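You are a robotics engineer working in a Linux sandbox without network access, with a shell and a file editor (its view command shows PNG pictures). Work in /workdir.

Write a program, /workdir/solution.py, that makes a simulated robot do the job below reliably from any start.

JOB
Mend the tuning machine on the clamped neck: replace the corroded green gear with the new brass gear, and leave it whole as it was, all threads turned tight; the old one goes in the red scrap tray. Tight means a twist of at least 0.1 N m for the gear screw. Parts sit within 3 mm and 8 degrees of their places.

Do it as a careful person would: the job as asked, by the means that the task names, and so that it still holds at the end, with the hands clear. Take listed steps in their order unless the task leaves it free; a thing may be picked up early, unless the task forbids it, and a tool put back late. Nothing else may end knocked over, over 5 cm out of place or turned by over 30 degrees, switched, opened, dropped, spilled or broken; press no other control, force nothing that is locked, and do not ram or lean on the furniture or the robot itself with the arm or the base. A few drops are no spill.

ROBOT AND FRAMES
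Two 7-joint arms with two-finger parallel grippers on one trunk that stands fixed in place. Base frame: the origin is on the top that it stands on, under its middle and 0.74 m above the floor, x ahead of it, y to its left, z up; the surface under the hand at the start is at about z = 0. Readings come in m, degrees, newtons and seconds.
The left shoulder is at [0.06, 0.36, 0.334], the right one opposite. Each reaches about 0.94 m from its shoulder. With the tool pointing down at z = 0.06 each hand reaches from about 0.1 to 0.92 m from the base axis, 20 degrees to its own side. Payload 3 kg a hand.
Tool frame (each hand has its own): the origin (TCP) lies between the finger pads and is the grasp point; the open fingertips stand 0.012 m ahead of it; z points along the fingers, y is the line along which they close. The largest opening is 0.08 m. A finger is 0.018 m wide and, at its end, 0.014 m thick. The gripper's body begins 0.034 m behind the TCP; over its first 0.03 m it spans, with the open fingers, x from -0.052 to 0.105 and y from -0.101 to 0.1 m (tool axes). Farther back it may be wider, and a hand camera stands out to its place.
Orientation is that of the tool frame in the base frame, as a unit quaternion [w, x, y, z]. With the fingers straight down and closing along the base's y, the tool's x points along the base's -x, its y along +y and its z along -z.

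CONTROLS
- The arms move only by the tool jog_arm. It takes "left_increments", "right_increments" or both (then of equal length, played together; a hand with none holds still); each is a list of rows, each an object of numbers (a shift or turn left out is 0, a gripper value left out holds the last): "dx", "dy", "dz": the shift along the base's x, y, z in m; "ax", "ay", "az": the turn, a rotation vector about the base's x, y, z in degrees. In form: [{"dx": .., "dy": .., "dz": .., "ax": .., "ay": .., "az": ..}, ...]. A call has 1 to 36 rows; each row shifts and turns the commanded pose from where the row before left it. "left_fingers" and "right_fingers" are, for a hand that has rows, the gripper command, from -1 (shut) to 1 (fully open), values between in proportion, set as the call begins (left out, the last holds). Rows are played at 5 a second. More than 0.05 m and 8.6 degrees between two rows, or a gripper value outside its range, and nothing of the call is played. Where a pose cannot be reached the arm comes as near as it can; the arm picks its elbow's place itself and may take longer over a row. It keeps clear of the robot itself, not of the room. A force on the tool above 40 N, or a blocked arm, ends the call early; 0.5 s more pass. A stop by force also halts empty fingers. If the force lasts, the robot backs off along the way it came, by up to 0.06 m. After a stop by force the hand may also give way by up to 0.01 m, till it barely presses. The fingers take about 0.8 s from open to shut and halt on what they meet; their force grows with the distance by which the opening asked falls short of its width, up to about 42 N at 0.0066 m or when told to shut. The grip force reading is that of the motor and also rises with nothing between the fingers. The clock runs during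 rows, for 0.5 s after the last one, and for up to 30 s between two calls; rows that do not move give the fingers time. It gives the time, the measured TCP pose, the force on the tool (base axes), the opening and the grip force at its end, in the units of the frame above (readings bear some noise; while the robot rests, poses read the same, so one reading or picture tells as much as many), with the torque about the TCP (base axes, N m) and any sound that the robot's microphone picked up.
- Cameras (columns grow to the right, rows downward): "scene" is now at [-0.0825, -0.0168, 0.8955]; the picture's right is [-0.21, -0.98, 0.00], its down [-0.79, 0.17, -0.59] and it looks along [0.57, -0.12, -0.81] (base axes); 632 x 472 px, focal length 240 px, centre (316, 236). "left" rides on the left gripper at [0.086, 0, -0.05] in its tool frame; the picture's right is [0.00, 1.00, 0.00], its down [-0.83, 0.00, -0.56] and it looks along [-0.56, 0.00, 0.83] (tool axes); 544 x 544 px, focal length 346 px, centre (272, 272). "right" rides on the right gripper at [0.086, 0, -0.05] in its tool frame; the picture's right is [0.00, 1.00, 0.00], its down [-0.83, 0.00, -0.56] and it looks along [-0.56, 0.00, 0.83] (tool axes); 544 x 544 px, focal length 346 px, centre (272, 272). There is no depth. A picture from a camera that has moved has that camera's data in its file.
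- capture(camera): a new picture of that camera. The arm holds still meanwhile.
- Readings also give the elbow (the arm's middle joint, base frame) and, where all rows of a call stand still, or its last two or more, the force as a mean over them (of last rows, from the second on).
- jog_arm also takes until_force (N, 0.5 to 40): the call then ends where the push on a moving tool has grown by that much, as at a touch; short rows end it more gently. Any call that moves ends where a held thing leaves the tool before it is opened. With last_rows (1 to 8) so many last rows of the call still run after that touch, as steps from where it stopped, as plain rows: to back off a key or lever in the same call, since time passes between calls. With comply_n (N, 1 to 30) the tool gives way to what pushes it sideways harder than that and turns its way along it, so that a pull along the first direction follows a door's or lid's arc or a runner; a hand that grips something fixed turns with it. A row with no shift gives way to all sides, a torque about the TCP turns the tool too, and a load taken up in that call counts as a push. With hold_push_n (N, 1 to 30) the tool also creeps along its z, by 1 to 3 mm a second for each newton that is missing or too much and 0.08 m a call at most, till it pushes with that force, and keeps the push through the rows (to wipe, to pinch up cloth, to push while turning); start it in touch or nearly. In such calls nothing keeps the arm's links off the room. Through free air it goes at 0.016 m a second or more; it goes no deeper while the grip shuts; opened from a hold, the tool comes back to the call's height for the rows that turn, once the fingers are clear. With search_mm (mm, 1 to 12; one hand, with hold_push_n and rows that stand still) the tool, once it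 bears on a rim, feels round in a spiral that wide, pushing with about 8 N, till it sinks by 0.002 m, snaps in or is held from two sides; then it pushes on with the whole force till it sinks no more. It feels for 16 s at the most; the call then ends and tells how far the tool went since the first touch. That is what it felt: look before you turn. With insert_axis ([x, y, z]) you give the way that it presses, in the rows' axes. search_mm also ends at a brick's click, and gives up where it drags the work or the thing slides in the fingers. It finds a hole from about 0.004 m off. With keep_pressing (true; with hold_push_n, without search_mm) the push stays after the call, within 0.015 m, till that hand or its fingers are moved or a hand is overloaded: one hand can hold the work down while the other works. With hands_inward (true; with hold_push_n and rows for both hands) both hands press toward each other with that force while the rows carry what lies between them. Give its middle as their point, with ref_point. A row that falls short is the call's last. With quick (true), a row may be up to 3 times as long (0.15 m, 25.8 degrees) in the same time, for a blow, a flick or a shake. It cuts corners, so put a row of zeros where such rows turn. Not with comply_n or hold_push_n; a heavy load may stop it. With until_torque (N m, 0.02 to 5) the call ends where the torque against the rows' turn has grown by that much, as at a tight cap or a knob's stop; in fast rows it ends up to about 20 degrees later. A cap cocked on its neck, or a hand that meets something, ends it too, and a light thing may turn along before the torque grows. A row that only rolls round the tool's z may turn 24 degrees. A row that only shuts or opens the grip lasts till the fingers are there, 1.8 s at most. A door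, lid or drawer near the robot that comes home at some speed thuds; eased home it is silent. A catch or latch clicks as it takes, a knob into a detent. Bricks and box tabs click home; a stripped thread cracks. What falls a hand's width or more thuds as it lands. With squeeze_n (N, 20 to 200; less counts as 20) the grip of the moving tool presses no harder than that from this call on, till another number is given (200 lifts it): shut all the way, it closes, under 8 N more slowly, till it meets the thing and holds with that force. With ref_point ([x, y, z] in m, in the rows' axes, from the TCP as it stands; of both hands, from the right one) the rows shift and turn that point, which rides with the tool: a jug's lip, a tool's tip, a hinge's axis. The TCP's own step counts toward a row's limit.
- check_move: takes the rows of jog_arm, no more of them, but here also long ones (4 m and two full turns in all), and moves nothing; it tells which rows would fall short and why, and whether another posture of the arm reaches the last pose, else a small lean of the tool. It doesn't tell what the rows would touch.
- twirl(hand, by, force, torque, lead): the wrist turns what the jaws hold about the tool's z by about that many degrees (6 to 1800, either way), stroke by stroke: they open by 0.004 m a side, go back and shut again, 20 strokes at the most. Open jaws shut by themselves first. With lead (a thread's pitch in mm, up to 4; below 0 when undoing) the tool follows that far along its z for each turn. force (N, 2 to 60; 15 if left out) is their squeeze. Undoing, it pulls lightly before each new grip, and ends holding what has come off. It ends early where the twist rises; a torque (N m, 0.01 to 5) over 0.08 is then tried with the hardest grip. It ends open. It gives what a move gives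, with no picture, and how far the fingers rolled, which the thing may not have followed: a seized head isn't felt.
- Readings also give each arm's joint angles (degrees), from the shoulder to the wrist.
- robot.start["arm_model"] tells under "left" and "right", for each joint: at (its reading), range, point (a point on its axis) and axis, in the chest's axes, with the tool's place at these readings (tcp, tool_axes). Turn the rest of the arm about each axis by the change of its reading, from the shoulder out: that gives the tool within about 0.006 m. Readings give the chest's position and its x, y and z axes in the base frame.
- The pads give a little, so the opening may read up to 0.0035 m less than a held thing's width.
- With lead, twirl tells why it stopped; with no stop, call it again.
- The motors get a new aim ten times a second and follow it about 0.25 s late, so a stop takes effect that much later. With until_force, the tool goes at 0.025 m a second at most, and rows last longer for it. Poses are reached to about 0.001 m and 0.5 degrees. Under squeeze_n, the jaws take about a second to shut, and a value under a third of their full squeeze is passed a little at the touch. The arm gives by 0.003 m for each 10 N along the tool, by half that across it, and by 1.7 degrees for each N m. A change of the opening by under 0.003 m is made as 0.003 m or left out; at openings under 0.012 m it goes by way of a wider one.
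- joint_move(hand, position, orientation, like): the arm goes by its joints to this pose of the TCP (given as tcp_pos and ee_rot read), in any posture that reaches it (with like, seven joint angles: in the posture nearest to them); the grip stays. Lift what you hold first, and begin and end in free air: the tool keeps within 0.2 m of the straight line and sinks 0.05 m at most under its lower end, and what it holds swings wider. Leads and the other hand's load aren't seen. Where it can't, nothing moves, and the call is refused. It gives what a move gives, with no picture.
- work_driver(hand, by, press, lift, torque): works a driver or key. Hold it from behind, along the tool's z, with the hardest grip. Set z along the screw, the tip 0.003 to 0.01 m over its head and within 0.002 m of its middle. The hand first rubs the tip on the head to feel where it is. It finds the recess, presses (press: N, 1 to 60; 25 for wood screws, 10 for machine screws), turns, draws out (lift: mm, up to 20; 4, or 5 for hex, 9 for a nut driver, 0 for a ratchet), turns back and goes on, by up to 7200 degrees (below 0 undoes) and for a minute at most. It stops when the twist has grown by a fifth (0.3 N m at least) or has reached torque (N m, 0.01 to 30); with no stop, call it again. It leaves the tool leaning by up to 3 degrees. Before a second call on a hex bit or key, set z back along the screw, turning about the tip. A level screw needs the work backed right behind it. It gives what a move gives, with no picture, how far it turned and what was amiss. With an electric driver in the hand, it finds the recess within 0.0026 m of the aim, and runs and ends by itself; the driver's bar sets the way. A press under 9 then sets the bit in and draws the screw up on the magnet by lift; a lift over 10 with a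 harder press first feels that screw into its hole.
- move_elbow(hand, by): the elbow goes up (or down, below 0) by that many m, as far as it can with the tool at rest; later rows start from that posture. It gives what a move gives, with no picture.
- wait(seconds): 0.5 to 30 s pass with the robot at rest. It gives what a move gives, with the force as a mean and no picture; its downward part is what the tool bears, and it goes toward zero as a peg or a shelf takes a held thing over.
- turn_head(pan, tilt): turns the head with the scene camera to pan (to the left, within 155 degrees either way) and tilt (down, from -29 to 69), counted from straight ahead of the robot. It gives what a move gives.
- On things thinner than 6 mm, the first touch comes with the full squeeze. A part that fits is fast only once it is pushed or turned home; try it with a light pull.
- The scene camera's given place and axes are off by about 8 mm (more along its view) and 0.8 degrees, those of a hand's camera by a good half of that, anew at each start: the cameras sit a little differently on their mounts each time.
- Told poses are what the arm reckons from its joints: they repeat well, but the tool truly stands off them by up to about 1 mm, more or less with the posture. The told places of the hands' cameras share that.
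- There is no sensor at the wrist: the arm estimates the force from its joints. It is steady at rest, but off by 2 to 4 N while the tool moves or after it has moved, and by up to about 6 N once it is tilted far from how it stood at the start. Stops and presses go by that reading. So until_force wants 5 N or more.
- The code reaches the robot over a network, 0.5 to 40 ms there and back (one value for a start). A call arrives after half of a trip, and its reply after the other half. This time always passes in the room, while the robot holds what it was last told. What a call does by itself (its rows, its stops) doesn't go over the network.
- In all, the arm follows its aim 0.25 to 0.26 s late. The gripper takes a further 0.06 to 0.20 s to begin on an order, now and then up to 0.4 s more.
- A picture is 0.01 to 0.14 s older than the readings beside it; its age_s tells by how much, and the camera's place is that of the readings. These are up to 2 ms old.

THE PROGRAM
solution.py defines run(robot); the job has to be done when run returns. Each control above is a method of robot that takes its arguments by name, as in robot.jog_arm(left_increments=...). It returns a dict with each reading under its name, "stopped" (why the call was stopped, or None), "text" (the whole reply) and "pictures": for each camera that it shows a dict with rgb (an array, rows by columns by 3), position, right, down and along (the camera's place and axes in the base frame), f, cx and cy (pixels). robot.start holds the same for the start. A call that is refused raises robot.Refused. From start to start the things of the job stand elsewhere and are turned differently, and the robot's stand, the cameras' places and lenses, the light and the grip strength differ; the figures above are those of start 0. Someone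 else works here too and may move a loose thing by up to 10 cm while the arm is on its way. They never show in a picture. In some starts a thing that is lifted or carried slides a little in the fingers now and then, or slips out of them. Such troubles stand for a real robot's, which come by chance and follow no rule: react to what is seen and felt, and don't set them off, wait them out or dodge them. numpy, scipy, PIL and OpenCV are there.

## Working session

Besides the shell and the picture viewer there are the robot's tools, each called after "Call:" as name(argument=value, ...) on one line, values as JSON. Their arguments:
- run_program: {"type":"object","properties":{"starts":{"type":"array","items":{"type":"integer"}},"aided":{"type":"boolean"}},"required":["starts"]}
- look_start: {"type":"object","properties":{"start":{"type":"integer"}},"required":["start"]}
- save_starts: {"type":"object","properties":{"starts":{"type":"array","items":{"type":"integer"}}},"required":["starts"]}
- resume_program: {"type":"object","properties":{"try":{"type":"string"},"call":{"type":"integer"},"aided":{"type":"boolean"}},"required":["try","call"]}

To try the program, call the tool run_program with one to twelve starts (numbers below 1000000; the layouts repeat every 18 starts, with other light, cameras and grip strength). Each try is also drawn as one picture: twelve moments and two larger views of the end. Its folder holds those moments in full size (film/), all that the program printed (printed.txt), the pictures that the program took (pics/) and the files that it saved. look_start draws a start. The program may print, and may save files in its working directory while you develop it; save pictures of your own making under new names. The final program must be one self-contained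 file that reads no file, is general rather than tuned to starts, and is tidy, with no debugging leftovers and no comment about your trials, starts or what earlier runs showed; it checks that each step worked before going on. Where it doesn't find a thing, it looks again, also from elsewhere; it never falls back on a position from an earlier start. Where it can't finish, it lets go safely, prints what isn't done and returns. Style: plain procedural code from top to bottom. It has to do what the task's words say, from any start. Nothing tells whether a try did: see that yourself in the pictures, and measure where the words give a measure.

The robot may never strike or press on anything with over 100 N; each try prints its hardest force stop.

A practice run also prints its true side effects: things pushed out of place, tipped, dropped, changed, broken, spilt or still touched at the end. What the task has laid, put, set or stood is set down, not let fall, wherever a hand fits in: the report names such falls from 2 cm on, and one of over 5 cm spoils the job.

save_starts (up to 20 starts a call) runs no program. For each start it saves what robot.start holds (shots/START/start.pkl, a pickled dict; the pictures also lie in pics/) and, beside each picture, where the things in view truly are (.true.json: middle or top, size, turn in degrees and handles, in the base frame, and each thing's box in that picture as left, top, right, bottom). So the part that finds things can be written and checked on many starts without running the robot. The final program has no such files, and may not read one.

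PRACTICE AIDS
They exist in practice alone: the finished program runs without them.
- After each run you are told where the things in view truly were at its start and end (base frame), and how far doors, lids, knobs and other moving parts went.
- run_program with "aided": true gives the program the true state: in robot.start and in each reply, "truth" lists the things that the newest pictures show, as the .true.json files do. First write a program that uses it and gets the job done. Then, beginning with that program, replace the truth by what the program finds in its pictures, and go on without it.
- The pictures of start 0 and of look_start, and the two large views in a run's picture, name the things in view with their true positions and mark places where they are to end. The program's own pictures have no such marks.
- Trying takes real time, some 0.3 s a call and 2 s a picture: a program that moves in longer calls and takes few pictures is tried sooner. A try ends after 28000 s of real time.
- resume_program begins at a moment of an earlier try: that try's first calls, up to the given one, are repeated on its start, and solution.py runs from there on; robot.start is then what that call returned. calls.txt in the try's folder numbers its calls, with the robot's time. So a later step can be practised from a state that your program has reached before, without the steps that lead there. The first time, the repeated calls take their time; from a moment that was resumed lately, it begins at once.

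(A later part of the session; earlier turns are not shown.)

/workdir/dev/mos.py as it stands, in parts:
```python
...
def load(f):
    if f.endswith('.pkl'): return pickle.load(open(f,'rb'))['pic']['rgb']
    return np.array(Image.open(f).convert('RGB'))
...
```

Call:
run_program(starts=[170,171,172,173,174,175,176,177,178,179,180,181])

```text
start 170: the program ran to its end; ended at 714 s after 580 calls; force stops 0; side effects: none; picture: runs/059_start170/film.png
truly, at the start (base frame, m): new brass gear middle [0.54, -0.189, 0.004], turned -133.0 degrees; thick gear washer middle [0.629, -0.105, 0.072], turned 180.0 degrees; gear screw middle [0.629, -0.105, 0.071], turned -180.0 degrees; corroded green gear middle [0.629, -0.105, 0.066], turned 180.0 degrees; tray top [0.501, 0.005, 0.004], turned 54.0 degrees; leaflet middle [0.411, -0.388, 0.133], turned -171.0 degrees; green cross screwdriver middle [0.294, -0.196, 0.082], turned -180.0 degrees; red scrap tray middle [0.501, 0.005, 0.011], turned 54.0 degrees
truly, at the end (base frame, m): tray top [0.501, 0.005, 0.004], turned 54.0 degrees; green cross screwdriver middle [0.293, -0.196, 0.082], turned -180.0 degrees; leaflet middle [0.411, -0.388, 0.133], turned -171.0 degrees; red scrap tray middle [0.501, 0.005, 0.011], turned 54.0 degrees
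The new gear is on, its screw is tight and the old gear lies in the tray.

start 171: the program ran to its end; ended at 707 s after 582 calls; force stops 0; side effects: none; picture: runs/059_start171/film.png
truly, at the start (base frame, m): new brass gear middle [0.538, 0.01, 0.004], turned 160.0 degrees; tray top [0.442, -0.009, 0.004], turned -57.0 degrees; leaflet middle [0.389, -0.344, 0.133], turned -178.0 degrees; green cross screwdriver middle [0.294, -0.146, 0.082], turned 180.0 degrees
truly, at the end (base frame, m): new brass gear middle [0.629, -0.055, 0.066], turned 177.0 degrees; corroded green gear middle [0.442, -0.01, 0.008], turned 151.0 degrees; tray top [0.442, -0.009, 0.004], turned -57.0 degrees; green cross screwdriver middle [0.295, -0.145, 0.082], turned 178.0 degrees; leaflet middle [0.389, -0.344, 0.133], turned -178.0 degrees; red scrap tray middle [0.442, -0.009, 0.011], turned -57.0 degrees
The new gear is on, its screw is tight and the old gear lies in the tray.

start 172: the program ran to its end; ended at 657 s after 529 calls; force stops 0; side effects: none; picture: runs/059_start172/film.png
truly, at the start (base frame, m): new brass gear middle [0.45, -0.111, 0.004], turned -108.0 degrees; thick gear washer middle [0.629, -0.105, 0.072], turned 180.0 degrees; gear screw middle [0.629, -0.105, 0.071], turned -180.0 degrees; corroded green gear middle [0.629, -0.105, 0.066], turned 180.0 degrees; tray top [0.559, -0.082, 0.004], turned 2.0 degrees; leaflet middle [0.4, -0.375, 0.133], turned -178.0 degrees; green cross screwdriver middle [0.294, -0.196, 0.082], turned -180.0 degrees; red scrap tray middle [0.559, -0.082, 0.011], turned 2.0 degrees
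truly, at the end (base frame, m): thick gear washer middle [0.629, -0.105, 0.072], turned 91.0 degrees; gear screw middle [0.629, -0.105, 0.071], turned -22.0 degrees; corroded green gear middle [0.535, -0.082, 0.008], turned 90.0 degrees; tray top [0.559, -0.082, 0.004], turned 2.0 degrees; green cross screwdriver middle [0.293, -0.196, 0.082], turned -180.0 degrees; leaflet middle [0.4, -0.375, 0.133], turned -178.0 degrees; red scrap tray middle [0.559, -0.082, 0.011], turned 2.0 degrees
The new gear is on, its screw is tight and the old gear lies in the tray.

start 173: the program ran to its end; ended at 632 s after 524 calls; force stops 0; side effects: none; picture: runs/059_start173/film.png
truly, at the start (base frame, m): new brass gear middle [0.512, -0.115, 0.004], turned 18.0 degrees; thick gear washer middle [0.629, -0.055, 0.072], turned 180.0 degrees; gear screw middle [0.629, -0.055, 0.071], turned -180.0 degrees; corroded green gear middle [0.629, -0.055, 0.066], turned 180.0 degrees; tray top [0.419, 0.024, 0.004], turned 69.0 degrees; leaflet middle [0.399, -0.345, 0.133], turned -178.0 degrees; green cross screwdriver middle [0.294, -0.146, 0.082], turned -180.0 degrees; red scrap tray middle [0.419, 0.024, 0.011], turned 69.0 degrees
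truly, at the end (base frame, m): corroded green gear middle [0.419, 0.023, 0.008], turned 105.0 degrees; tray top [0.419, 0.023, 0.004], turned 69.0 degrees; green cross screwdriver middle [0.293, -0.145, 0.082], turned -180.0 degrees; leaflet middle [0.399, -0.345, 0.133], turned -178.0 degrees; red scrap tray middle [0.419, 0.023, 0.011], turned 69.0 degrees
The new gear is on, its screw is tight and the old gear lies in the tray.

start 174: the program ran to its end; ended at 818 s after 642 calls; force stops 0; side effects: none; picture: runs/059_start174/film.png
truly, at the start (base frame, m): new brass gear middle [0.504, -0.039, 0.004], turned -168.0 degrees; thick gear washer middle [0.629, -0.105, 0.072], turned 180.0 degrees; gear screw middle [0.629, -0.105, 0.071], turned -180.0 degrees; corroded green gear middle [0.629, -0.105, 0.066], turned 180.0 degrees; tray top [0.362, -0.08, 0.004], turned 180.0 degrees; leaflet middle [0.408, -0.37, 0.133], turned -168.0 degrees; green cross screwdriver middle [0.294, -0.196, 0.082], turned -180.0 degrees; red scrap tray middle [0.362, -0.08, 0.011], turned 180.0 degrees
truly, at the end (base frame, m): new brass gear middle [0.629, -0.105, 0.066], turned 180.0 degrees; thick gear washer middle [0.63, -0.105, 0.072], turned -165.0 degrees; gear screw middle [0.629, -0.105, 0.071], turned 93.0 degrees; corroded green gear middle [0.364, -0.08, 0.008], turned -179.0 degrees; tray top [0.362, -0.08, 0.004], turned -180.0 degrees; green cross screwdriver middle [0.296, -0.196, 0.082], turned 178.0 degrees; leaflet middle [0.408, -0.37, 0.133], turned -168.0 degrees; red scrap tray middle [0.362, -0.08, 0.011], turned -180.0 degrees
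The new gear is on, its screw is tight and the old gear lies in the tray.

start 175: the program ran to its end; ended at 738 s after 613 calls; force stops 0; side effects: none; picture: runs/059_start175/film.png
truly, at the start (base frame, m): new brass gear middle [0.525, -0.06, 0.004], turned -15.0 degrees; thick gear washer middle [0.629, -0.105, 0.072], turned 180.0 degrees; gear screw middle [0.629, -0.105, 0.071], turned -180.0 degrees; corroded green gear middle [0.629, -0.105, 0.066], turned 180.0 degrees; tray top [0.49, -0.176, 0.004], turned -92.0 degrees; leaflet middle [0.404, -0.384, 0.133], turned -178.0 degrees; green cross screwdriver middle [0.294, -0.196, 0.082], turned -180.0 degrees; red scrap tray middle [0.49, -0.176, 0.011], turned -92.0 degrees
truly, at the end (base frame, m): corroded green gear middle [0.491, -0.175, 0.008], turned 120.0 degrees; tray top [0.49, -0.176, 0.004], turned -92.0 degrees; green cross screwdriver middle [0.293, -0.195, 0.082], turned -179.0 degrees; leaflet middle [0.404, -0.384, 0.133], turned -178.0 degrees; red scrap tray middle [0.49, -0.176, 0.011], turned -92.0 degrees
The new gear is on, its screw is tight and the old gear lies in the tray.

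start 176: the program ran to its end; ended at 663 s after 566 calls; force stops 0; side effects: none; picture: runs/059_start176/film.png
truly, at the start (base frame, m): new brass gear middle [0.473, -0.031, 0.004], turned -173.0 degrees; thick gear washer middle [0.629, -0.105, 0.072], turned 180.0 degrees; gear screw middle [0.629, -0.105, 0.071], turned 180.0 degrees; corroded green gear middle [0.629, -0.105, 0.066], turned 180.0 degrees; tray top [0.362, -0.08, 0.004], turned 180.0 degrees; leaflet middle [0.399, -0.354, 0.133], turned 179.0 degrees; green cross screwdriver middle [0.294, -0.196, 0.082], turned 180.0 degrees; red scrap tray middle [0.362, -0.08, 0.011], turned 180.0 degrees
truly, at the end (base frame, m): corroded green gear middle [0.364, -0.081, 0.008], turned -180.0 degrees; tray top [0.362, -0.08, 0.004], turned 180.0 degrees; green cross screwdriver middle [0.295, -0.195, 0.082], turned -178.0 degrees; leaflet middle [0.399, -0.354, 0.133], turned 179.0 degrees; red scrap tray middle [0.362, -0.08, 0.011], turned 180.0 degrees
The new gear is on, its screw is tight and the old gear lies in the tray.

start 177: the program ran to its end; ended at 663 s after 560 calls; force stops 0; side effects: none; picture: runs/059_start177/film.png
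truly, at the start (base frame, m): new brass gear middle [0.509, -0.03, 0.004], turned -175.0 degrees; thick gear washer middle [0.629, -0.105, 0.072], turned 180.0 degrees; gear screw middle [0.629, -0.105, 0.071], turned 180.0 degrees; corroded green gear middle [0.629, -0.105, 0.066], turned 180.0 degrees; tray top [0.362, -0.08, 0.004], turned 180.0 degrees; leaflet middle [0.406, -0.404, 0.133], turned 172.0 degrees; green cross screwdriver middle [0.294, -0.196, 0.082], turned 180.0 degrees; red scrap tray middle [0.362, -0.08, 0.011], turned 180.0 degrees
truly, at the end (base frame, m): new brass gear middle [0.629, -0.105, 0.066], turned -93.0 degrees; thick gear washer middle [0.63, -0.105, 0.072], turned -175.0 degrees; gear screw middle [0.629, -0.105, 0.071], turned 48.0 degrees; corroded green gear middle [0.363, -0.08, 0.008], turned -180.0 degrees; tray top [0.362, -0.08, 0.004], turned 180.0 degrees; green cross screwdriver middle [0.293, -0.195, 0.082], turned 180.0 degrees; leaflet middle [0.406, -0.404, 0.133], turned 172.0 degrees; red scrap tray middle [0.362, -0.08, 0.011], turned 180.0 degrees
The new gear is on, its screw is tight and the old gear lies in the tray.

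start 178: the program ran to its end; ended at 716 s after 615 calls; force stops 0; side effects: none; picture: runs/059_start178/film.png
truly, at the start (base frame, m): new brass gear middle [0.486, -0.031, 0.004], turned 24.0 degrees; thick gear washer middle [0.629, -0.105, 0.072], turned 180.0 degrees; gear screw middle [0.629, -0.105, 0.071], turned -180.0 degrees; corroded green gear middle [0.629, -0.105, 0.066], turned 180.0 degrees; tray top [0.362, -0.08, 0.004], turned 180.0 degrees; leaflet middle [0.405, -0.367, 0.133], turned 173.0 degrees; green cross screwdriver middle [0.294, -0.196, 0.082], turned -180.0 degrees
truly, at the end (base frame, m): new brass gear middle [0.629, -0.105, 0.066], turned 0.0 degrees; corroded green gear middle [0.364, -0.082, 0.008], turned -92.0 degrees; tray top [0.362, -0.08, 0.004], turned -180.0 degrees; green cross screwdriver middle [0.292, -0.195, 0.082], turned -179.0 degrees; leaflet middle [0.405, -0.367, 0.133], turned 173.0 degrees; red scrap tray middle [0.362, -0.08, 0.011], turned -180.0 degrees
The new gear is on, its screw is tight and the old gear lies in the tray.

start 179: the program ran to its end; ended at 630 s after 515 calls; force stops 0; side effects: none; picture: runs/059_start179/film.png
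truly, at the start (base frame, m): new brass gear middle [0.422, -0.13, 0.004], turned 55.0 degrees; thick gear washer middle [0.629, -0.105, 0.072], turned 180.0 degrees; gear screw middle [0.629, -0.105, 0.071], turned 180.0 degrees; corroded green gear middle [0.629, -0.105, 0.066], turned 180.0 degrees; tray top [0.523, -0.031, 0.004], turned -70.0 degrees; leaflet middle [0.405, -0.405, 0.133], turned 173.0 degrees; red scrap tray middle [0.523, -0.031, 0.011], turned -70.0 degrees; green cross screwdriver middle [0.294, -0.196, 0.082], turned 180.0 degrees
truly, at the end (base frame, m): tray top [0.523, -0.031, 0.004], turned -70.0 degrees; green cross screwdriver middle [0.296, -0.195, 0.082], turned -179.0 degrees; leaflet middle [0.405, -0.405, 0.133], turned 173.0 degrees; red scrap tray middle [0.523, -0.031, 0.011], turned -70.0 degrees
The new gear is on, its screw is tight and the old gear lies in the tray.

start 180: the program ran to its end; ended at 687 s after 539 calls; force stops 0; side effects: none; picture: runs/059_start180/film.png
truly, at the start (base frame, m): new brass gear middle [0.551, -0.192, 0.004], turned -3.0 degrees; thick gear washer middle [0.629, -0.205, 0.072], turned 180.0 degrees; gear screw middle [0.629, -0.205, 0.071], turned 180.0 degrees; corroded green gear middle [0.629, -0.205, 0.066], turned 180.0 degrees; tray top [0.401, -0.208, 0.004], turned -172.0 degrees; leaflet middle [0.408, -0.5, 0.133], turned -173.0 degrees; green cross screwdriver middle [0.294, -0.296, 0.082], turned 180.0 degrees
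truly, at the end (base frame, m): new brass gear middle [0.629, -0.205, 0.066], turned 88.0 degrees; thick gear washer middle [0.63, -0.205, 0.072], turned -154.0 degrees; gear screw middle [0.629, -0.205, 0.071], turned 100.0 degrees; corroded green gear middle [0.401, -0.208, 0.008], turned 165.0 degrees; tray top [0.401, -0.208, 0.004], turned -172.0 degrees; green cross screwdriver middle [0.294, -0.295, 0.082], turned -180.0 degrees; leaflet middle [0.408, -0.5, 0.133], turned -173.0 degrees; red scrap tray middle [0.401, -0.208, 0.011], turned -172.0 degrees
The new gear is on, its screw is tight and the old gear lies in the tray.

start 181: the program ran to its end; ended at 666 s after 533 calls; force stops 0; side effects: none; picture: runs/059_start181/film.png
truly, at the start (base frame, m): new brass gear middle [0.37, -0.051, 0.004], turned 5.0 degrees; thick gear washer middle [0.629, -0.105, 0.072], turned 180.0 degrees; gear screw middle [0.629, -0.105, 0.071], turned -180.0 degrees; corroded green gear middle [0.629, -0.105, 0.066], turned 180.0 degrees; tray top [0.453, -0.189, 0.004], turned -41.0 degrees; leaflet middle [0.396, -0.395, 0.133], turned 177.0 degrees; green cross screwdriver middle [0.294, -0.196, 0.082], turned -180.0 degrees; red scrap tray middle [0.453, -0.189, 0.011], turned -41.0 degrees
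truly, at the end (base frame, m): thick gear washer middle [0.628, -0.106, 0.072], turned -176.0 degrees; gear screw middle [0.629, -0.105, 0.071], turned 40.0 degrees; corroded green gear middle [0.452, -0.188, 0.008], turned 105.0 degrees; tray top [0.453, -0.189, 0.004], turned -41.0 degrees; green cross screwdriver middle [0.293, -0.196, 0.082], turned -179.0 degrees; leaflet middle [0.396, -0.395, 0.133], turned 177.0 degrees; red scrap tray middle [0.453, -0.189, 0.011], turned -41.0 degrees
The new gear is on, its screw is tight and the old gear lies in the tray.
```

```bash
cd /workdir && cmp solution.py dev/cand_059.py && cat dev/post.py && python dev/post.py 059; ls runs/059_start170 runs/059_start170/film; ls runs/059_start170/pics | tail -5; head -5 runs/059_start170/calls.txt | cut -c1-250
```

```text
import sys,glob,json,numpy as np,cv2
from PIL import Image, ImageDraw
run=sys.argv[1]; dirs=sorted(glob.glob(f'/workdir/runs/{run}_start*'), key=lambda d:int(d.split('start')[-1]))
def post(s):
    l=s%18; return np.array({0:(0.629,-0.205),6:(0.579,-0.255),7:(0.629,-0.055),9:(0.629,-0.055),11:(0.629,-0.055)}.get(l,(0.629,-0.105))+(0.072,))
tiles=[]
for d in dirs:
    s=int(d.split('start')[-1]); G=post(s); close=[]; wide=[]
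    for f in sorted(glob.glob(d+'/pics/*_right.json'), key=lambda f:int(f.split('/')[-1].split('_')[0])):
        j=json.load(open(f)); v=G-j['position']; z=v@j['along']
        if z<0.02: continue
        u=np.array([v@j['right'],v@j['down']])/z*j['f']+[j['cx'],j['cy']]
        if not (20<u[0]<524 and 20<u[1]<524): continue
        if abs(z-0.16)<0.03 and abs(j['right'][1])>0.98 and abs(j['along'][2])<0.9: close.append((f,u,z,j['f']))
        elif z>0.25: wide.append((f,u,z,j['f']))
    col=[]
    for f,u,z,fo in (close[-1],wide[-1]):
        r=0.026*fo/z; im=Image.open(f[:-4]+'png').convert('RGB').crop(tuple(np.round([u[0]-r,u[1]-r,u[0]+r,u[1]+r]))).resize((200,200),Image.BICUBIC)
        ImageDraw.Draw(im).text((2,2),f"{s} #{f.split('/')[-1][:3]}",fill=(255,255,0)); col.append(np.array(im))
    tiles.append(np.hstack(col))
while len(tiles)%3: tiles.append(tiles[0]*0)
Image.fromarray(np.vstack([np.hstack(tiles[i:i+3]) for i in range(0,len(tiles),3)])).save(f'/workdir/pics/post{run}.png')
runs/059_start170:
calls.txt
film
film.png
pics
printed.txt
solution.py

runs/059_start170/film:
00_0s.png
01_34s.png
02_61s.png
03_96s.png
04_122s.png
05_174s.png
06_222s.png
07_306s.png
08_382s.png
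09_524s.png
10_615s.png
11_714s.png
623_right.png
626_right.json
626_right.png
629_right.json
629_right.png
1 0.9 s jog_arm
2 3.1 s jog_arm
3 4.0 s jog_arm
4 5.1 s jog_arm
5 7.3 s jog_arm
```

View /workdir/pics/post059.png

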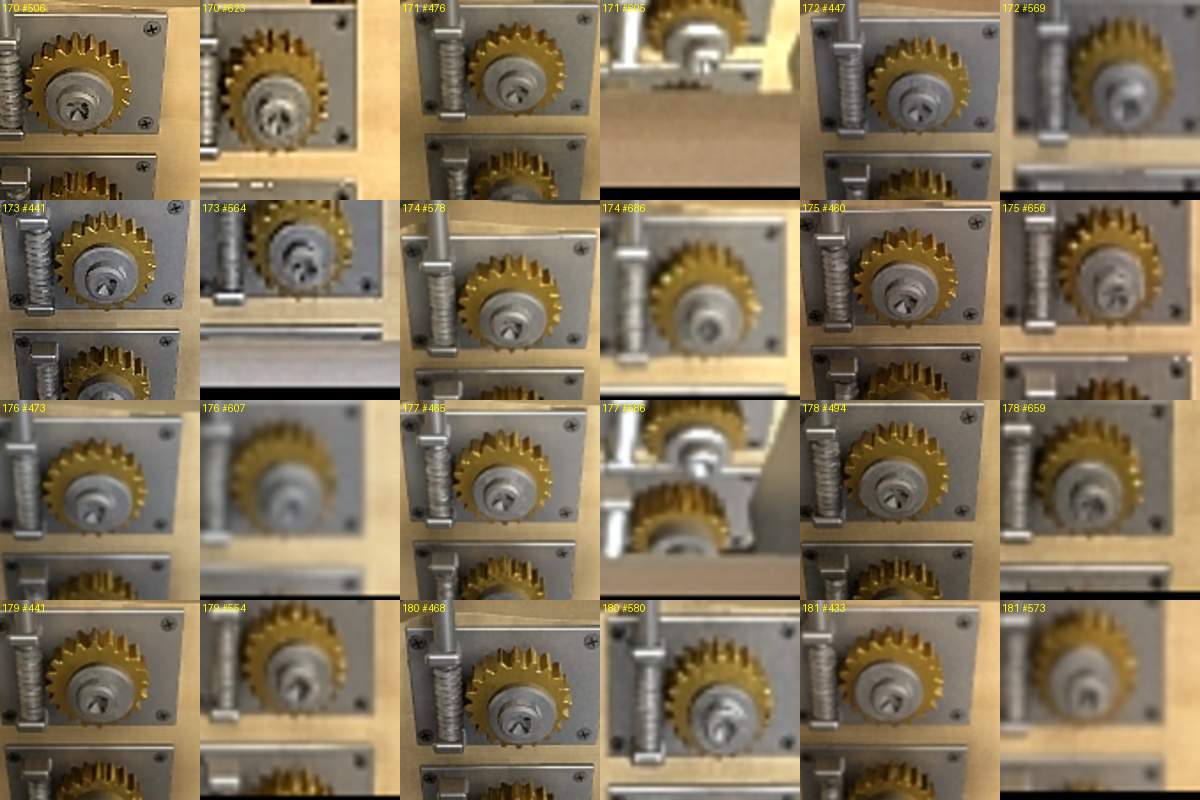

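```bash
cd /workdir && python - <<'E'
from PIL import Image
import numpy as np
ims=[Image.open(f'runs/059_start{s}/film.png').convert('RGB').crop((740,600,1180,1000)) for s in (170,179,172,175)]
Image.fromarray(np.vstack([np.hstack([np.array(i) for i in ims[:2]]),np.hstack([np.array(i) for i in ims[2:]])])).save('pics/end059.png')
E
```

```text
(no output)
```

View /workdir/pics/end059.png

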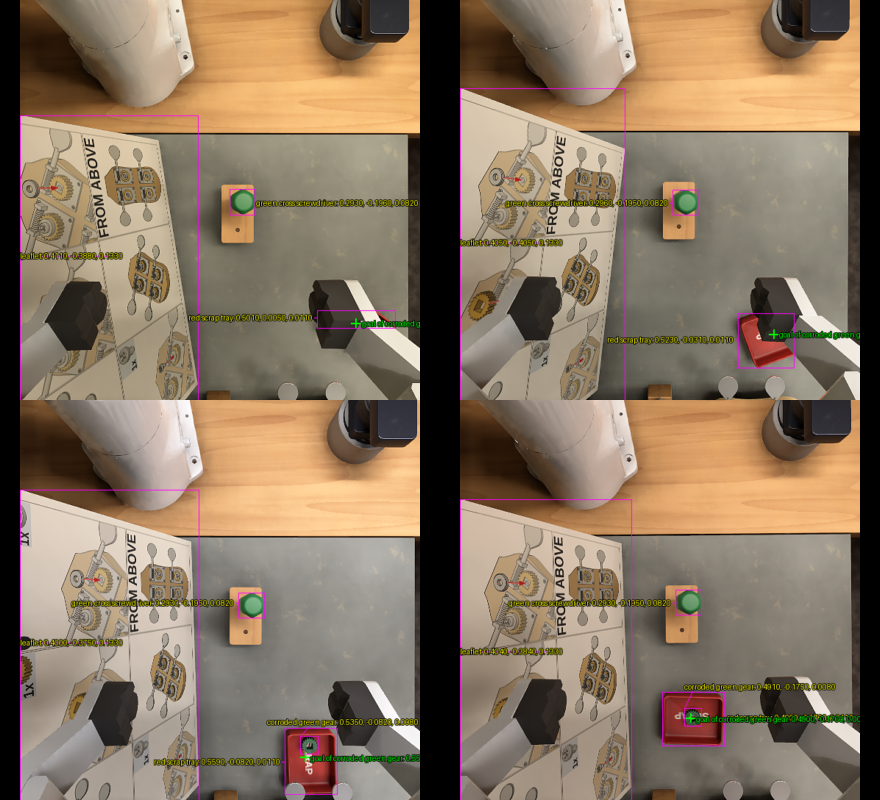

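```bash
cd /workdir && cat > dev/tray.py <<'E'
import sys,glob,json,numpy as np
from PIL import Image, ImageDraw
run=sys.argv[1]; rows=[]
for a in sys.argv[2:]:
    s,x,y=a.split(','); P=np.array([float(x),float(y),0.008]); tiles=[]
    for f in sorted(glob.glob(f'/workdir/runs/{run}_start{s}/pics/*_right.json'), key=lambda f:int(f.split('/')[-1].split('_')[0])):
        j=json.load(open(f)); v=P-j['position']; z=v@j['along']
        if z<0.05: continue
        u=np.array([v@j['right'],v@j['down']])/z*j['f']+[j['cx'],j['cy']]
        if not (20<u[0]<524 and 20<u[1]<524): continue
        r=0.07*j['f']/z; im=Image.open(f[:-4]+'png').convert('RGB').crop(tuple(np.round([u[0]-r,u[1]-r,u[0]+r,u[1]+r]))).resize((200,200),Image.BICUBIC)
        ImageDraw.Draw(im).text((2,2),f"{s} #{f.split('/')[-1][:3]}",fill=(255,255,0)); tiles.append(np.array(im))
    rows.append(np.hstack(tiles[-6:]))
Image.fromarray(np.vstack(rows)).save(f'/workdir/pics/tray{run}.png')
E
python dev/tray.py 059 170,0.501,0.005 179,0.523,-0.031
```

```text
(no output)
```

View /workdir/pics/tray059.png

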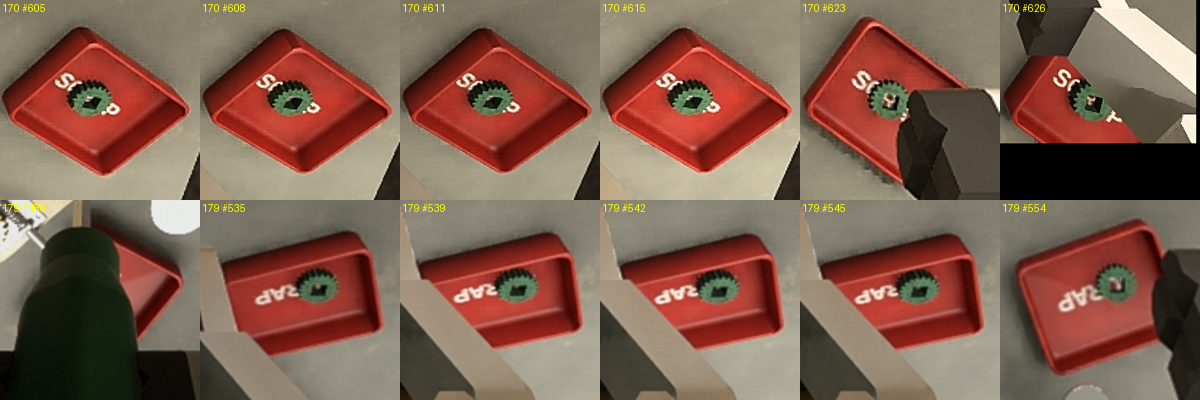

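Call:
run_program(starts=[182,183,184,185,186,187,188,189,190,191,192,193])

```text
start 182: the program ran to its end; ended at 679 s after 533 calls; force stops 0; side effects: none; picture: runs/060_start182/film.png
truly, at the start (base frame, m): new brass gear middle [0.412, -0.12, 0.004], turned -79.0 degrees; thick gear washer middle [0.629, -0.105, 0.072], turned 180.0 degrees; gear screw middle [0.629, -0.105, 0.071], turned -180.0 degrees; corroded green gear middle [0.629, -0.105, 0.066], turned 180.0 degrees; tray top [0.549, -0.138, 0.004], turned 63.0 degrees; leaflet middle [0.396, -0.371, 0.133], turned -178.0 degrees; green cross screwdriver middle [0.294, -0.196, 0.082], turned -180.0 degrees; red scrap tray middle [0.549, -0.138, 0.011], turned 63.0 degrees
truly, at the end (base frame, m): thick gear washer middle [0.63, -0.105, 0.072], turned -173.0 degrees; gear screw middle [0.629, -0.105, 0.071], turned 67.0 degrees; corroded green gear middle [0.544, -0.144, 0.008], turned 105.0 degrees; tray top [0.549, -0.138, 0.004], turned 63.0 degrees; green cross screwdriver middle [0.294, -0.194, 0.082], turned -179.0 degrees; leaflet middle [0.396, -0.371, 0.133], turned -178.0 degrees; red scrap tray middle [0.549, -0.138, 0.011], turned 63.0 degrees
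The new gear is on, its screw is tight and the old gear lies in the tray.

start 183: the program ran to its end; ended at 701 s after 602 calls; force stops 0; side effects: none; picture: runs/060_start183/film.png
truly, at the start (base frame, m): new brass gear middle [0.527, -0.196, 0.004], turned 164.0 degrees; thick gear washer middle [0.629, -0.105, 0.072], turned 180.0 degrees; gear screw middle [0.629, -0.105, 0.071], turned -180.0 degrees; corroded green gear middle [0.629, -0.105, 0.066], turned 180.0 degrees; tray top [0.396, -0.074, 0.004], turned 155.0 degrees; leaflet middle [0.416, -0.4, 0.133], turned 179.0 degrees; green cross screwdriver middle [0.294, -0.196, 0.082], turned -180.0 degrees; red scrap tray middle [0.396, -0.074, 0.011], turned 155.0 degrees
truly, at the end (base frame, m): new brass gear middle [0.629, -0.105, 0.066], turned -91.0 degrees; thick gear washer middle [0.629, -0.105, 0.072], turned -157.0 degrees; gear screw middle [0.629, -0.105, 0.071], turned 78.0 degrees; corroded green gear middle [0.396, -0.075, 0.008], turned -180.0 degrees; tray top [0.396, -0.074, 0.004], turned 155.0 degrees; green cross screwdriver middle [0.293, -0.193, 0.082], turned 180.0 degrees; leaflet middle [0.416, -0.4, 0.133], turned 179.0 degrees; red scrap tray middle [0.396, -0.074, 0.011], turned 155.0 degrees
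The new gear is on, its screw is tight and the old gear lies in the tray.

start 184: the program ran to its end; ended at 669 s after 526 calls; force stops 0; side effects: none; picture: runs/060_start184/film.png
truly, at the start (base frame, m): new brass gear middle [0.404, -0.166, 0.004], turned -76.0 degrees; thick gear washer middle [0.629, -0.105, 0.072], turned 180.0 degrees; gear screw middle [0.629, -0.105, 0.071], turned -180.0 degrees; corroded green gear middle [0.629, -0.105, 0.066], turned 180.0 degrees; tray top [0.518, -0.063, 0.004], turned -99.0 degrees; leaflet middle [0.396, -0.421, 0.133], turned 177.0 degrees; green cross screwdriver middle [0.294, -0.196, 0.082], turned -180.0 degrees; red scrap tray middle [0.518, -0.063, 0.011], turned -99.0 degrees
truly, at the end (base frame, m): thick gear washer middle [0.63, -0.105, 0.072], turned -162.0 degrees; gear screw middle [0.629, -0.105, 0.071], turned 104.0 degrees; corroded green gear middle [0.5, -0.063, 0.008], turned 75.0 degrees; tray top [0.518, -0.063, 0.004], turned -99.0 degrees; green cross screwdriver middle [0.294, -0.196, 0.082], turned 179.0 degrees; leaflet middle [0.396, -0.421, 0.133], turned 177.0 degrees; red scrap tray middle [0.518, -0.063, 0.011], turned -99.0 degrees
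The new gear is on, its screw is tight and the old gear lies in the tray.

start 185: the program ran to its end; ended at 631 s after 527 calls; force stops 0; side effects: none; picture: runs/060_start185/film.png
truly, at the start (base frame, m): new brass gear middle [0.46, -0.129, 0.004], turned -46.0 degrees; thick gear washer middle [0.629, -0.105, 0.072], turned 180.0 degrees; gear screw middle [0.629, -0.105, 0.071], turned -180.0 degrees; corroded green gear middle [0.629, -0.105, 0.066], turned 180.0 degrees; tray top [0.498, -0.03, 0.004], turned -4.0 degrees; leaflet middle [0.394, -0.39, 0.133], turned 175.0 degrees; green cross screwdriver middle [0.294, -0.196, 0.082], turned -180.0 degrees; red scrap tray middle [0.498, -0.03, 0.011], turned -4.0 degrees
truly, at the end (base frame, m): thick gear washer middle [0.629, -0.105, 0.072], turned -163.0 degrees; gear screw middle [0.629, -0.105, 0.071], turned 102.0 degrees; corroded green gear middle [0.498, -0.03, 0.008], turned 45.0 degrees; tray top [0.498, -0.03, 0.004], turned -4.0 degrees; green cross screwdriver middle [0.293, -0.195, 0.082], turned -179.0 degrees; leaflet middle [0.394, -0.39, 0.133], turned 175.0 degrees; red scrap tray middle [0.498, -0.03, 0.011], turned -4.0 degrees
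The new gear is on, its screw is tight and the old gear lies in the tray.

start 186: the program ran to its end; ended at 708 s after 547 calls; force stops 0; side effects: none; picture: runs/060_start186/film.png
truly, at the start (base frame, m): new brass gear middle [0.505, -0.35, 0.004], turned -76.0 degrees; thick gear washer middle [0.579, -0.255, 0.072], turned 180.0 degrees; gear screw middle [0.579, -0.255, 0.071], turned 180.0 degrees; corroded green gear middle [0.579, -0.255, 0.066], turned 180.0 degrees; tray top [0.502, -0.21, 0.004], turned -56.0 degrees; leaflet middle [0.348, -0.589, 0.133], turned 174.0 degrees; green cross screwdriver middle [0.244, -0.346, 0.082], turned 180.0 degrees; red scrap tray middle [0.502, -0.21, 0.011], turned -56.0 degrees
truly, at the end (base frame, m): thick gear washer middle [0.579, -0.255, 0.072], turned -156.0 degrees; gear screw middle [0.579, -0.255, 0.071], turned 100.0 degrees; corroded green gear middle [0.487, -0.205, 0.008], turned 90.0 degrees; tray top [0.502, -0.21, 0.004], turned -56.0 degrees; green cross screwdriver middle [0.243, -0.346, 0.082], turned 180.0 degrees; leaflet middle [0.348, -0.589, 0.133], turned 174.0 degrees; red scrap tray middle [0.502, -0.21, 0.011], turned -56.0 degrees
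The new gear is on, its screw is tight and the old gear lies in the tray.

start 187: the program ran to its end; ended at 704 s after 583 calls; force stops 0; side effects: none; picture: runs/060_start187/film.png
truly, at the start (base frame, m): new brass gear middle [0.428, 0.011, 0.004], turned 40.0 degrees; thick gear washer middle [0.629, -0.055, 0.072], turned 180.0 degrees; gear screw middle [0.629, -0.055, 0.071], turned -180.0 degrees; corroded green gear middle [0.629, -0.055, 0.066], turned 180.0 degrees; tray top [0.55, -0.005, 0.004], turned 96.0 degrees; leaflet middle [0.388, -0.391, 0.133], turned -179.0 degrees; green cross screwdriver middle [0.294, -0.146, 0.082], turned -180.0 degrees; red scrap tray middle [0.55, -0.005, 0.011], turned 96.0 degrees
truly, at the end (base frame, m): corroded green gear middle [0.542, 0.005, 0.008], turned 75.0 degrees; tray top [0.55, -0.005, 0.004], turned 96.0 degrees; green cross screwdriver middle [0.295, -0.147, 0.082], turned -180.0 degrees; leaflet middle [0.388, -0.391, 0.133], turned -179.0 degrees; red scrap tray middle [0.55, -0.005, 0.011], turned 96.0 degrees
The new gear is on, its screw is tight and the old gear lies in the tray.

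start 188: the program ran to its end; ended at 690 s after 541 calls; force stops 0; side effects: none; picture: runs/060_start188/film.png
truly, at the start (base frame, m): new brass gear middle [0.54, -0.189, 0.004], turned -133.0 degrees; thick gear washer middle [0.629, -0.105, 0.072], turned 180.0 degrees; gear screw middle [0.629, -0.105, 0.071], turned -180.0 degrees; corroded green gear middle [0.629, -0.105, 0.066], turned 180.0 degrees; tray top [0.501, 0.005, 0.004], turned 54.0 degrees; leaflet middle [0.411, -0.388, 0.133], turned -171.0 degrees; red scrap tray middle [0.501, 0.005, 0.011], turned 54.0 degrees; green cross screwdriver middle [0.294, -0.196, 0.082], turned -180.0 degrees
truly, at the end (base frame, m): new brass gear middle [0.629, -0.105, 0.066], turned -180.0 degrees; thick gear washer middle [0.63, -0.104, 0.072], turned -161.0 degrees; gear screw middle [0.629, -0.105, 0.071], turned 100.0 degrees; corroded green gear middle [0.5, 0.005, 0.008], turned 60.0 degrees; tray top [0.501, 0.005, 0.004], turned 54.0 degrees; green cross screwdriver middle [0.294, -0.194, 0.082], turned 180.0 degrees; leaflet middle [0.411, -0.388, 0.133], turned -171.0 degrees; red scrap tray middle [0.501, 0.005, 0.011], turned 54.0 degrees
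The new gear is on, its screw is tight and the old gear lies in the tray.

start 189: the program ran to its end; ended at 696 s after 586 calls; force stops 0; side effects: none; picture: runs/060_start189/film.png
truly, at the start (base frame, m): new brass gear middle [0.538, 0.01, 0.004], turned 160.0 degrees; thick gear washer middle [0.629, -0.055, 0.072], turned 180.0 degrees; gear screw middle [0.629, -0.055, 0.071], turned -180.0 degrees; corroded green gear middle [0.629, -0.055, 0.066], turned 180.0 degrees; tray top [0.442, -0.009, 0.004], turned -57.0 degrees; leaflet middle [0.389, -0.344, 0.133], turned -178.0 degrees; green cross screwdriver middle [0.294, -0.146, 0.082], turned -180.0 degrees; red scrap tray middle [0.442, -0.009, 0.011], turned -57.0 degrees
truly, at the end (base frame, m): new brass gear middle [0.629, -0.055, 0.066], turned 180.0 degrees; corroded green gear middle [0.442, -0.009, 0.008], turned 150.0 degrees; tray top [0.442, -0.009, 0.004], turned -57.0 degrees; green cross screwdriver middle [0.293, -0.147, 0.082], turned -179.0 degrees; leaflet middle [0.389, -0.344, 0.133], turned -178.0 degrees; red scrap tray middle [0.442, -0.009, 0.011], turned -57.0 degrees
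The new gear is on, its screw is tight and the old gear lies in the tray.

start 190: the program ran to its end; ended at 673 s after 559 calls; force stops 0; side effects: none; picture: runs/060_start190/film.png
truly, at the start (base frame, m): new brass gear middle [0.45, -0.111, 0.004], turned -108.0 degrees; thick gear washer middle [0.629, -0.105, 0.072], turned 180.0 degrees; gear screw middle [0.629, -0.105, 0.071], turned -180.0 degrees; corroded green gear middle [0.629, -0.105, 0.066], turned 180.0 degrees; tray top [0.559, -0.082, 0.004], turned 2.0 degrees; leaflet middle [0.4, -0.375, 0.133], turned -178.0 degrees; green cross screwdriver middle [0.294, -0.196, 0.082], turned -180.0 degrees; red scrap tray middle [0.559, -0.082, 0.011], turned 2.0 degrees
truly, at the end (base frame, m): thick gear washer middle [0.628, -0.106, 0.072], turned 84.0 degrees; gear screw middle [0.629, -0.105, 0.071], turned -74.0 degrees; corroded green gear middle [0.536, -0.082, 0.008], turned 98.0 degrees; tray top [0.559, -0.082, 0.004], turned 2.0 degrees; green cross screwdriver middle [0.293, -0.195, 0.082], turned -179.0 degrees; leaflet middle [0.4, -0.375, 0.133], turned -178.0 degrees; red scrap tray middle [0.559, -0.082, 0.011], turned 2.0 degrees
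The new gear is on, its screw is tight and the old gear lies in the tray.

start 191: the program ran to its end; ended at 644 s after 522 calls; force stops 0; side effects: none; picture: runs/060_start191/film.png
truly, at the start (base frame, m): new brass gear middle [0.512, -0.116, 0.004], turned 18.0 degrees; thick gear washer middle [0.629, -0.055, 0.072], turned 180.0 degrees; gear screw middle [0.629, -0.055, 0.071], turned 180.0 degrees; corroded green gear middle [0.629, -0.055, 0.066], turned 180.0 degrees; tray top [0.419, 0.024, 0.004], turned 69.0 degrees; leaflet middle [0.399, -0.345, 0.133], turned -178.0 degrees; green cross screwdriver middle [0.294, -0.146, 0.082], turned 180.0 degrees; red scrap tray middle [0.419, 0.024, 0.011], turned 69.0 degrees
truly, at the end (base frame, m): thick gear washer middle [0.63, -0.055, 0.072], turned -166.0 degrees; gear screw middle [0.629, -0.055, 0.071], turned 77.0 degrees; corroded green gear middle [0.419, 0.025, 0.008], turned 105.0 degrees; tray top [0.419, 0.024, 0.004], turned 69.0 degrees; green cross screwdriver middle [0.292, -0.145, 0.082], turned -180.0 degrees; leaflet middle [0.399, -0.345, 0.133], turned -178.0 degrees; red scrap tray middle [0.419, 0.024, 0.011], turned 69.0 degrees
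The new gear is on, its screw is tight and the old gear lies in the tray.

start 192: the program ran to its end; ended at 722 s after 601 calls; force stops 0; side effects: none; picture: runs/060_start192/film.png
truly, at the start (base frame, m): new brass gear middle [0.504, -0.039, 0.004], turned -168.0 degrees; thick gear washer middle [0.629, -0.105, 0.072], turned 180.0 degrees; gear screw middle [0.629, -0.105, 0.071], turned -180.0 degrees; corroded green gear middle [0.629, -0.105, 0.066], turned 180.0 degrees; tray top [0.362, -0.08, 0.004], turned 180.0 degrees; leaflet middle [0.408, -0.37, 0.133], turned -168.0 degrees; green cross screwdriver middle [0.294, -0.196, 0.082], turned -180.0 degrees
truly, at the end (base frame, m): new brass gear middle [0.629, -0.105, 0.066], turned -90.0 degrees; thick gear washer middle [0.629, -0.106, 0.072], turned -163.0 degrees; gear screw middle [0.629, -0.105, 0.071], turned 89.0 degrees; corroded green gear middle [0.363, -0.08, 0.008], turned -164.0 degrees; tray top [0.362, -0.08, 0.004], turned 180.0 degrees; green cross screwdriver middle [0.292, -0.195, 0.082], turned 180.0 degrees; leaflet middle [0.408, -0.37, 0.133], turned -168.0 degrees; red scrap tray middle [0.362, -0.08, 0.011], turned 180.0 degrees
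The new gear is on, its screw is tight and the old gear lies in the tray.

start 193: the program ran to its end; ended at 689 s after 551 calls; force stops 0; side effects: none; picture: runs/060_start193/film.png
truly, at the start (base frame, m): new brass gear middle [0.525, -0.06, 0.004], turned -15.0 degrees; thick gear washer middle [0.629, -0.105, 0.072], turned 180.0 degrees; gear screw middle [0.629, -0.105, 0.071], turned -180.0 degrees; corroded green gear middle [0.629, -0.105, 0.066], turned 180.0 degrees; tray top [0.49, -0.176, 0.004], turned -92.0 degrees; leaflet middle [0.404, -0.384, 0.133], turned -178.0 degrees; green cross screwdriver middle [0.294, -0.196, 0.082], turned -180.0 degrees; red scrap tray middle [0.49, -0.176, 0.011], turned -92.0 degrees
truly, at the end (base frame, m): new brass gear middle [0.629, -0.105, 0.066], turned 89.0 degrees; thick gear washer middle [0.629, -0.104, 0.072], turned 91.0 degrees; gear screw middle [0.629, -0.105, 0.071], turned -2.0 degrees; corroded green gear middle [0.489, -0.177, 0.008], turned 128.0 degrees; tray top [0.49, -0.176, 0.004], turned -92.0 degrees; green cross screwdriver middle [0.293, -0.196, 0.082], turned -179.0 degrees; leaflet middle [0.404, -0.384, 0.133], turned -178.0 degrees; red scrap tray middle [0.49, -0.176, 0.011], turned -92.0 degrees
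The new gear is on, its screw is tight and the old gear lies in the tray.
```

```bash
cd /workdir && python dev/post.py 060 && for d in runs/059_* runs/060_*; do echo "$d $(awk '{print $4}' $d/calls.txt | sort | uniq -c | awk '{printf "%s:%s ",$2,$1}')"; done; cat runs/060_start192/printed.txt; sed -n 200,215p runs/060_start192/calls.txt
```

```text
runs/059_start170 capture:101 check_move:14 jog_arm:360 joint_move:1 wait:104 
runs/059_start171 capture:97 check_move:16 jog_arm:368 joint_move:1 wait:100 
runs/059_start172 capture:88 check_move:10 jog_arm:339 joint_move:1 wait:91 
runs/059_start173 capture:89 check_move:10 jog_arm:332 joint_move:1 wait:92 
runs/059_start174 capture:110 check_move:21 jog_arm:396 joint_move:2 wait:113 
runs/059_start175 capture:90 check_move:12 jog_arm:417 joint_move:1 wait:93 
runs/059_start176 capture:97 check_move:11 jog_arm:357 joint_move:1 wait:100 
runs/059_start177 capture:92 check_move:12 jog_arm:360 joint_move:1 wait:95 
runs/059_start178 capture:100 check_move:12 jog_arm:399 joint_move:1 wait:103 
runs/059_start179 capture:88 check_move:10 jog_arm:324 joint_move:2 wait:91 
runs/059_start180 capture:90 check_move:12 jog_arm:342 joint_move:2 wait:93 
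runs/059_start181 capture:87 check_move:10 jog_arm:345 joint_move:1 wait:90 
runs/060_start182 capture:88 check_move:10 jog_arm:341 joint_move:3 wait:91 
runs/060_start183 capture:93 check_move:12 jog_arm:400 joint_move:1 wait:96 
runs/060_start184 capture:87 check_move:12 jog_arm:333 joint_move:4 wait:90 
runs/060_start185 capture:93 check_move:10 jog_arm:327 joint_move:1 wait:96 
runs/060_start186 capture:93 check_move:14 jog_arm:343 joint_move:1 wait:96 
runs/060_start187 capture:89 check_move:10 jog_arm:391 joint_move:1 wait:92 
runs/060_start188 capture:92 check_move:12 jog_arm:340 joint_move:2 wait:95 
runs/060_start189 capture:90 check_move:12 jog_arm:390 joint_move:1 wait:93 
runs/060_start190 capture:89 check_move:10 jog_arm:367 joint_move:1 wait:92 
runs/060_start191 capture:88 check_move:10 jog_arm:332 joint_move:1 wait:91 
runs/060_start192 capture:97 check_move:12 jog_arm:391 joint_move:1 wait:100 
runs/060_start193 capture:93 check_move:12 jog_arm:349 joint_move:1 wait:96 
The new gear is on, its screw is tight and the old gear lies in the tray.
200 245.9 s capture
201 247.8 s check_move
202 249.1 s jog_arm
203 252.1 s jog_arm
204 253.1 s wait
205 253.1 s capture
206 254.0 s jog_arm
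207 257.9 s jog_arm
208 259.1 s jog_arm
209 261.4 s jog_arm
210 261.5 s check_move
211 264.3 s jog_arm
212 265.6 s jog_arm
213 267.6 s jog_arm
214 270.8 s jog_arm
215 271.9 s jog_arm
```

View /workdir/pics/post060.png

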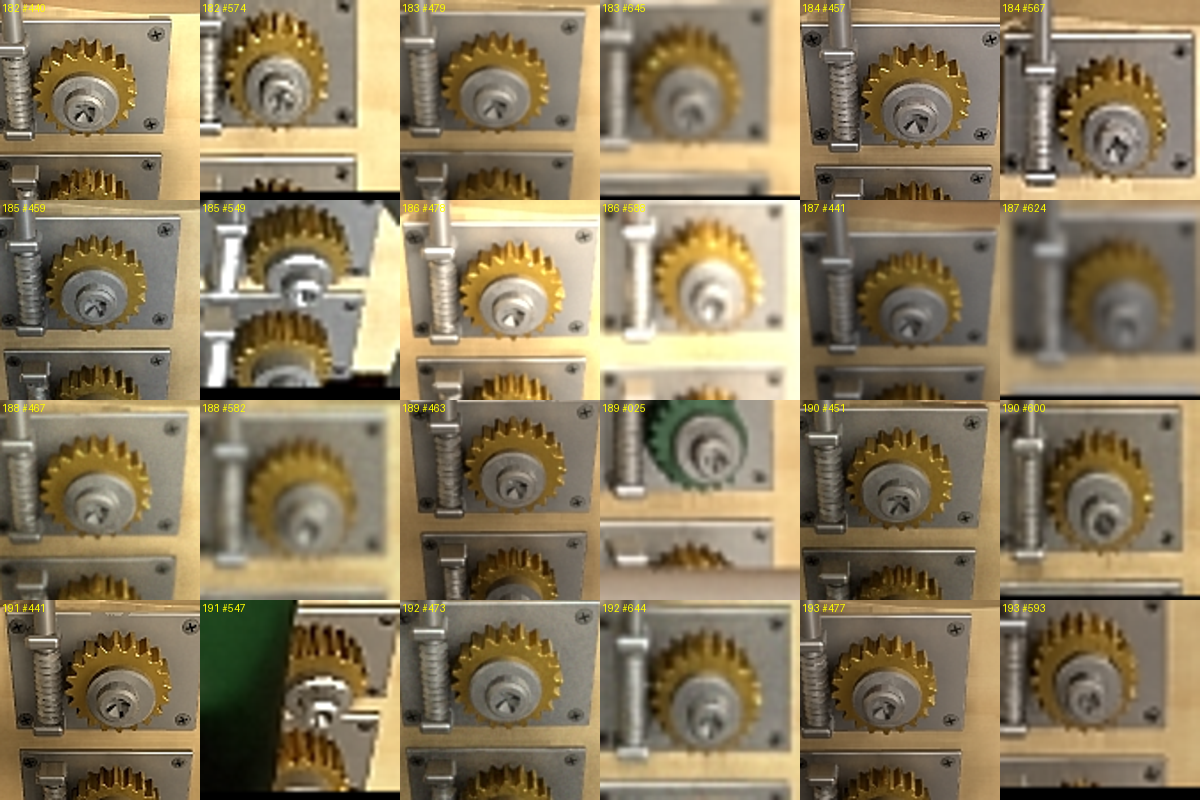

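```bash
cd /workdir && cat > dev/seq.py <<'E'
import sys,glob,numpy as np
from PIL import Image, ImageDraw
for run in sys.argv[1:]:
    fs=sorted(glob.glob(f'/workdir/runs/{run}/pics/*_right.png'), key=lambda f:int(f.split('/')[-1].split('_')[0]))
    fs=[f for f in fs if 160<int(f.split('/')[-1].split('_')[0])]
    tiles=[]
    for f in fs:
        im=Image.open(f).convert('RGB').crop((122,150,422,450)).resize((140,140),Image.LANCZOS)
        ImageDraw.Draw(im).text((2,2),f.split('/')[-1][:3],fill=(255,255,0)); tiles.append(np.array(im))
    while len(tiles)%11: tiles.append(tiles[0]*0)
    Image.fromarray(np.vstack([np.hstack(tiles[i:i+11]) for i in range(0,len(tiles),11)])).save(f'/workdir/pics/seq{run}.png')
E
python dev/seq.py 059_start174 059_start170 059_start178 059_start171 059_start176 060_start192
```

```text
(no output)
```

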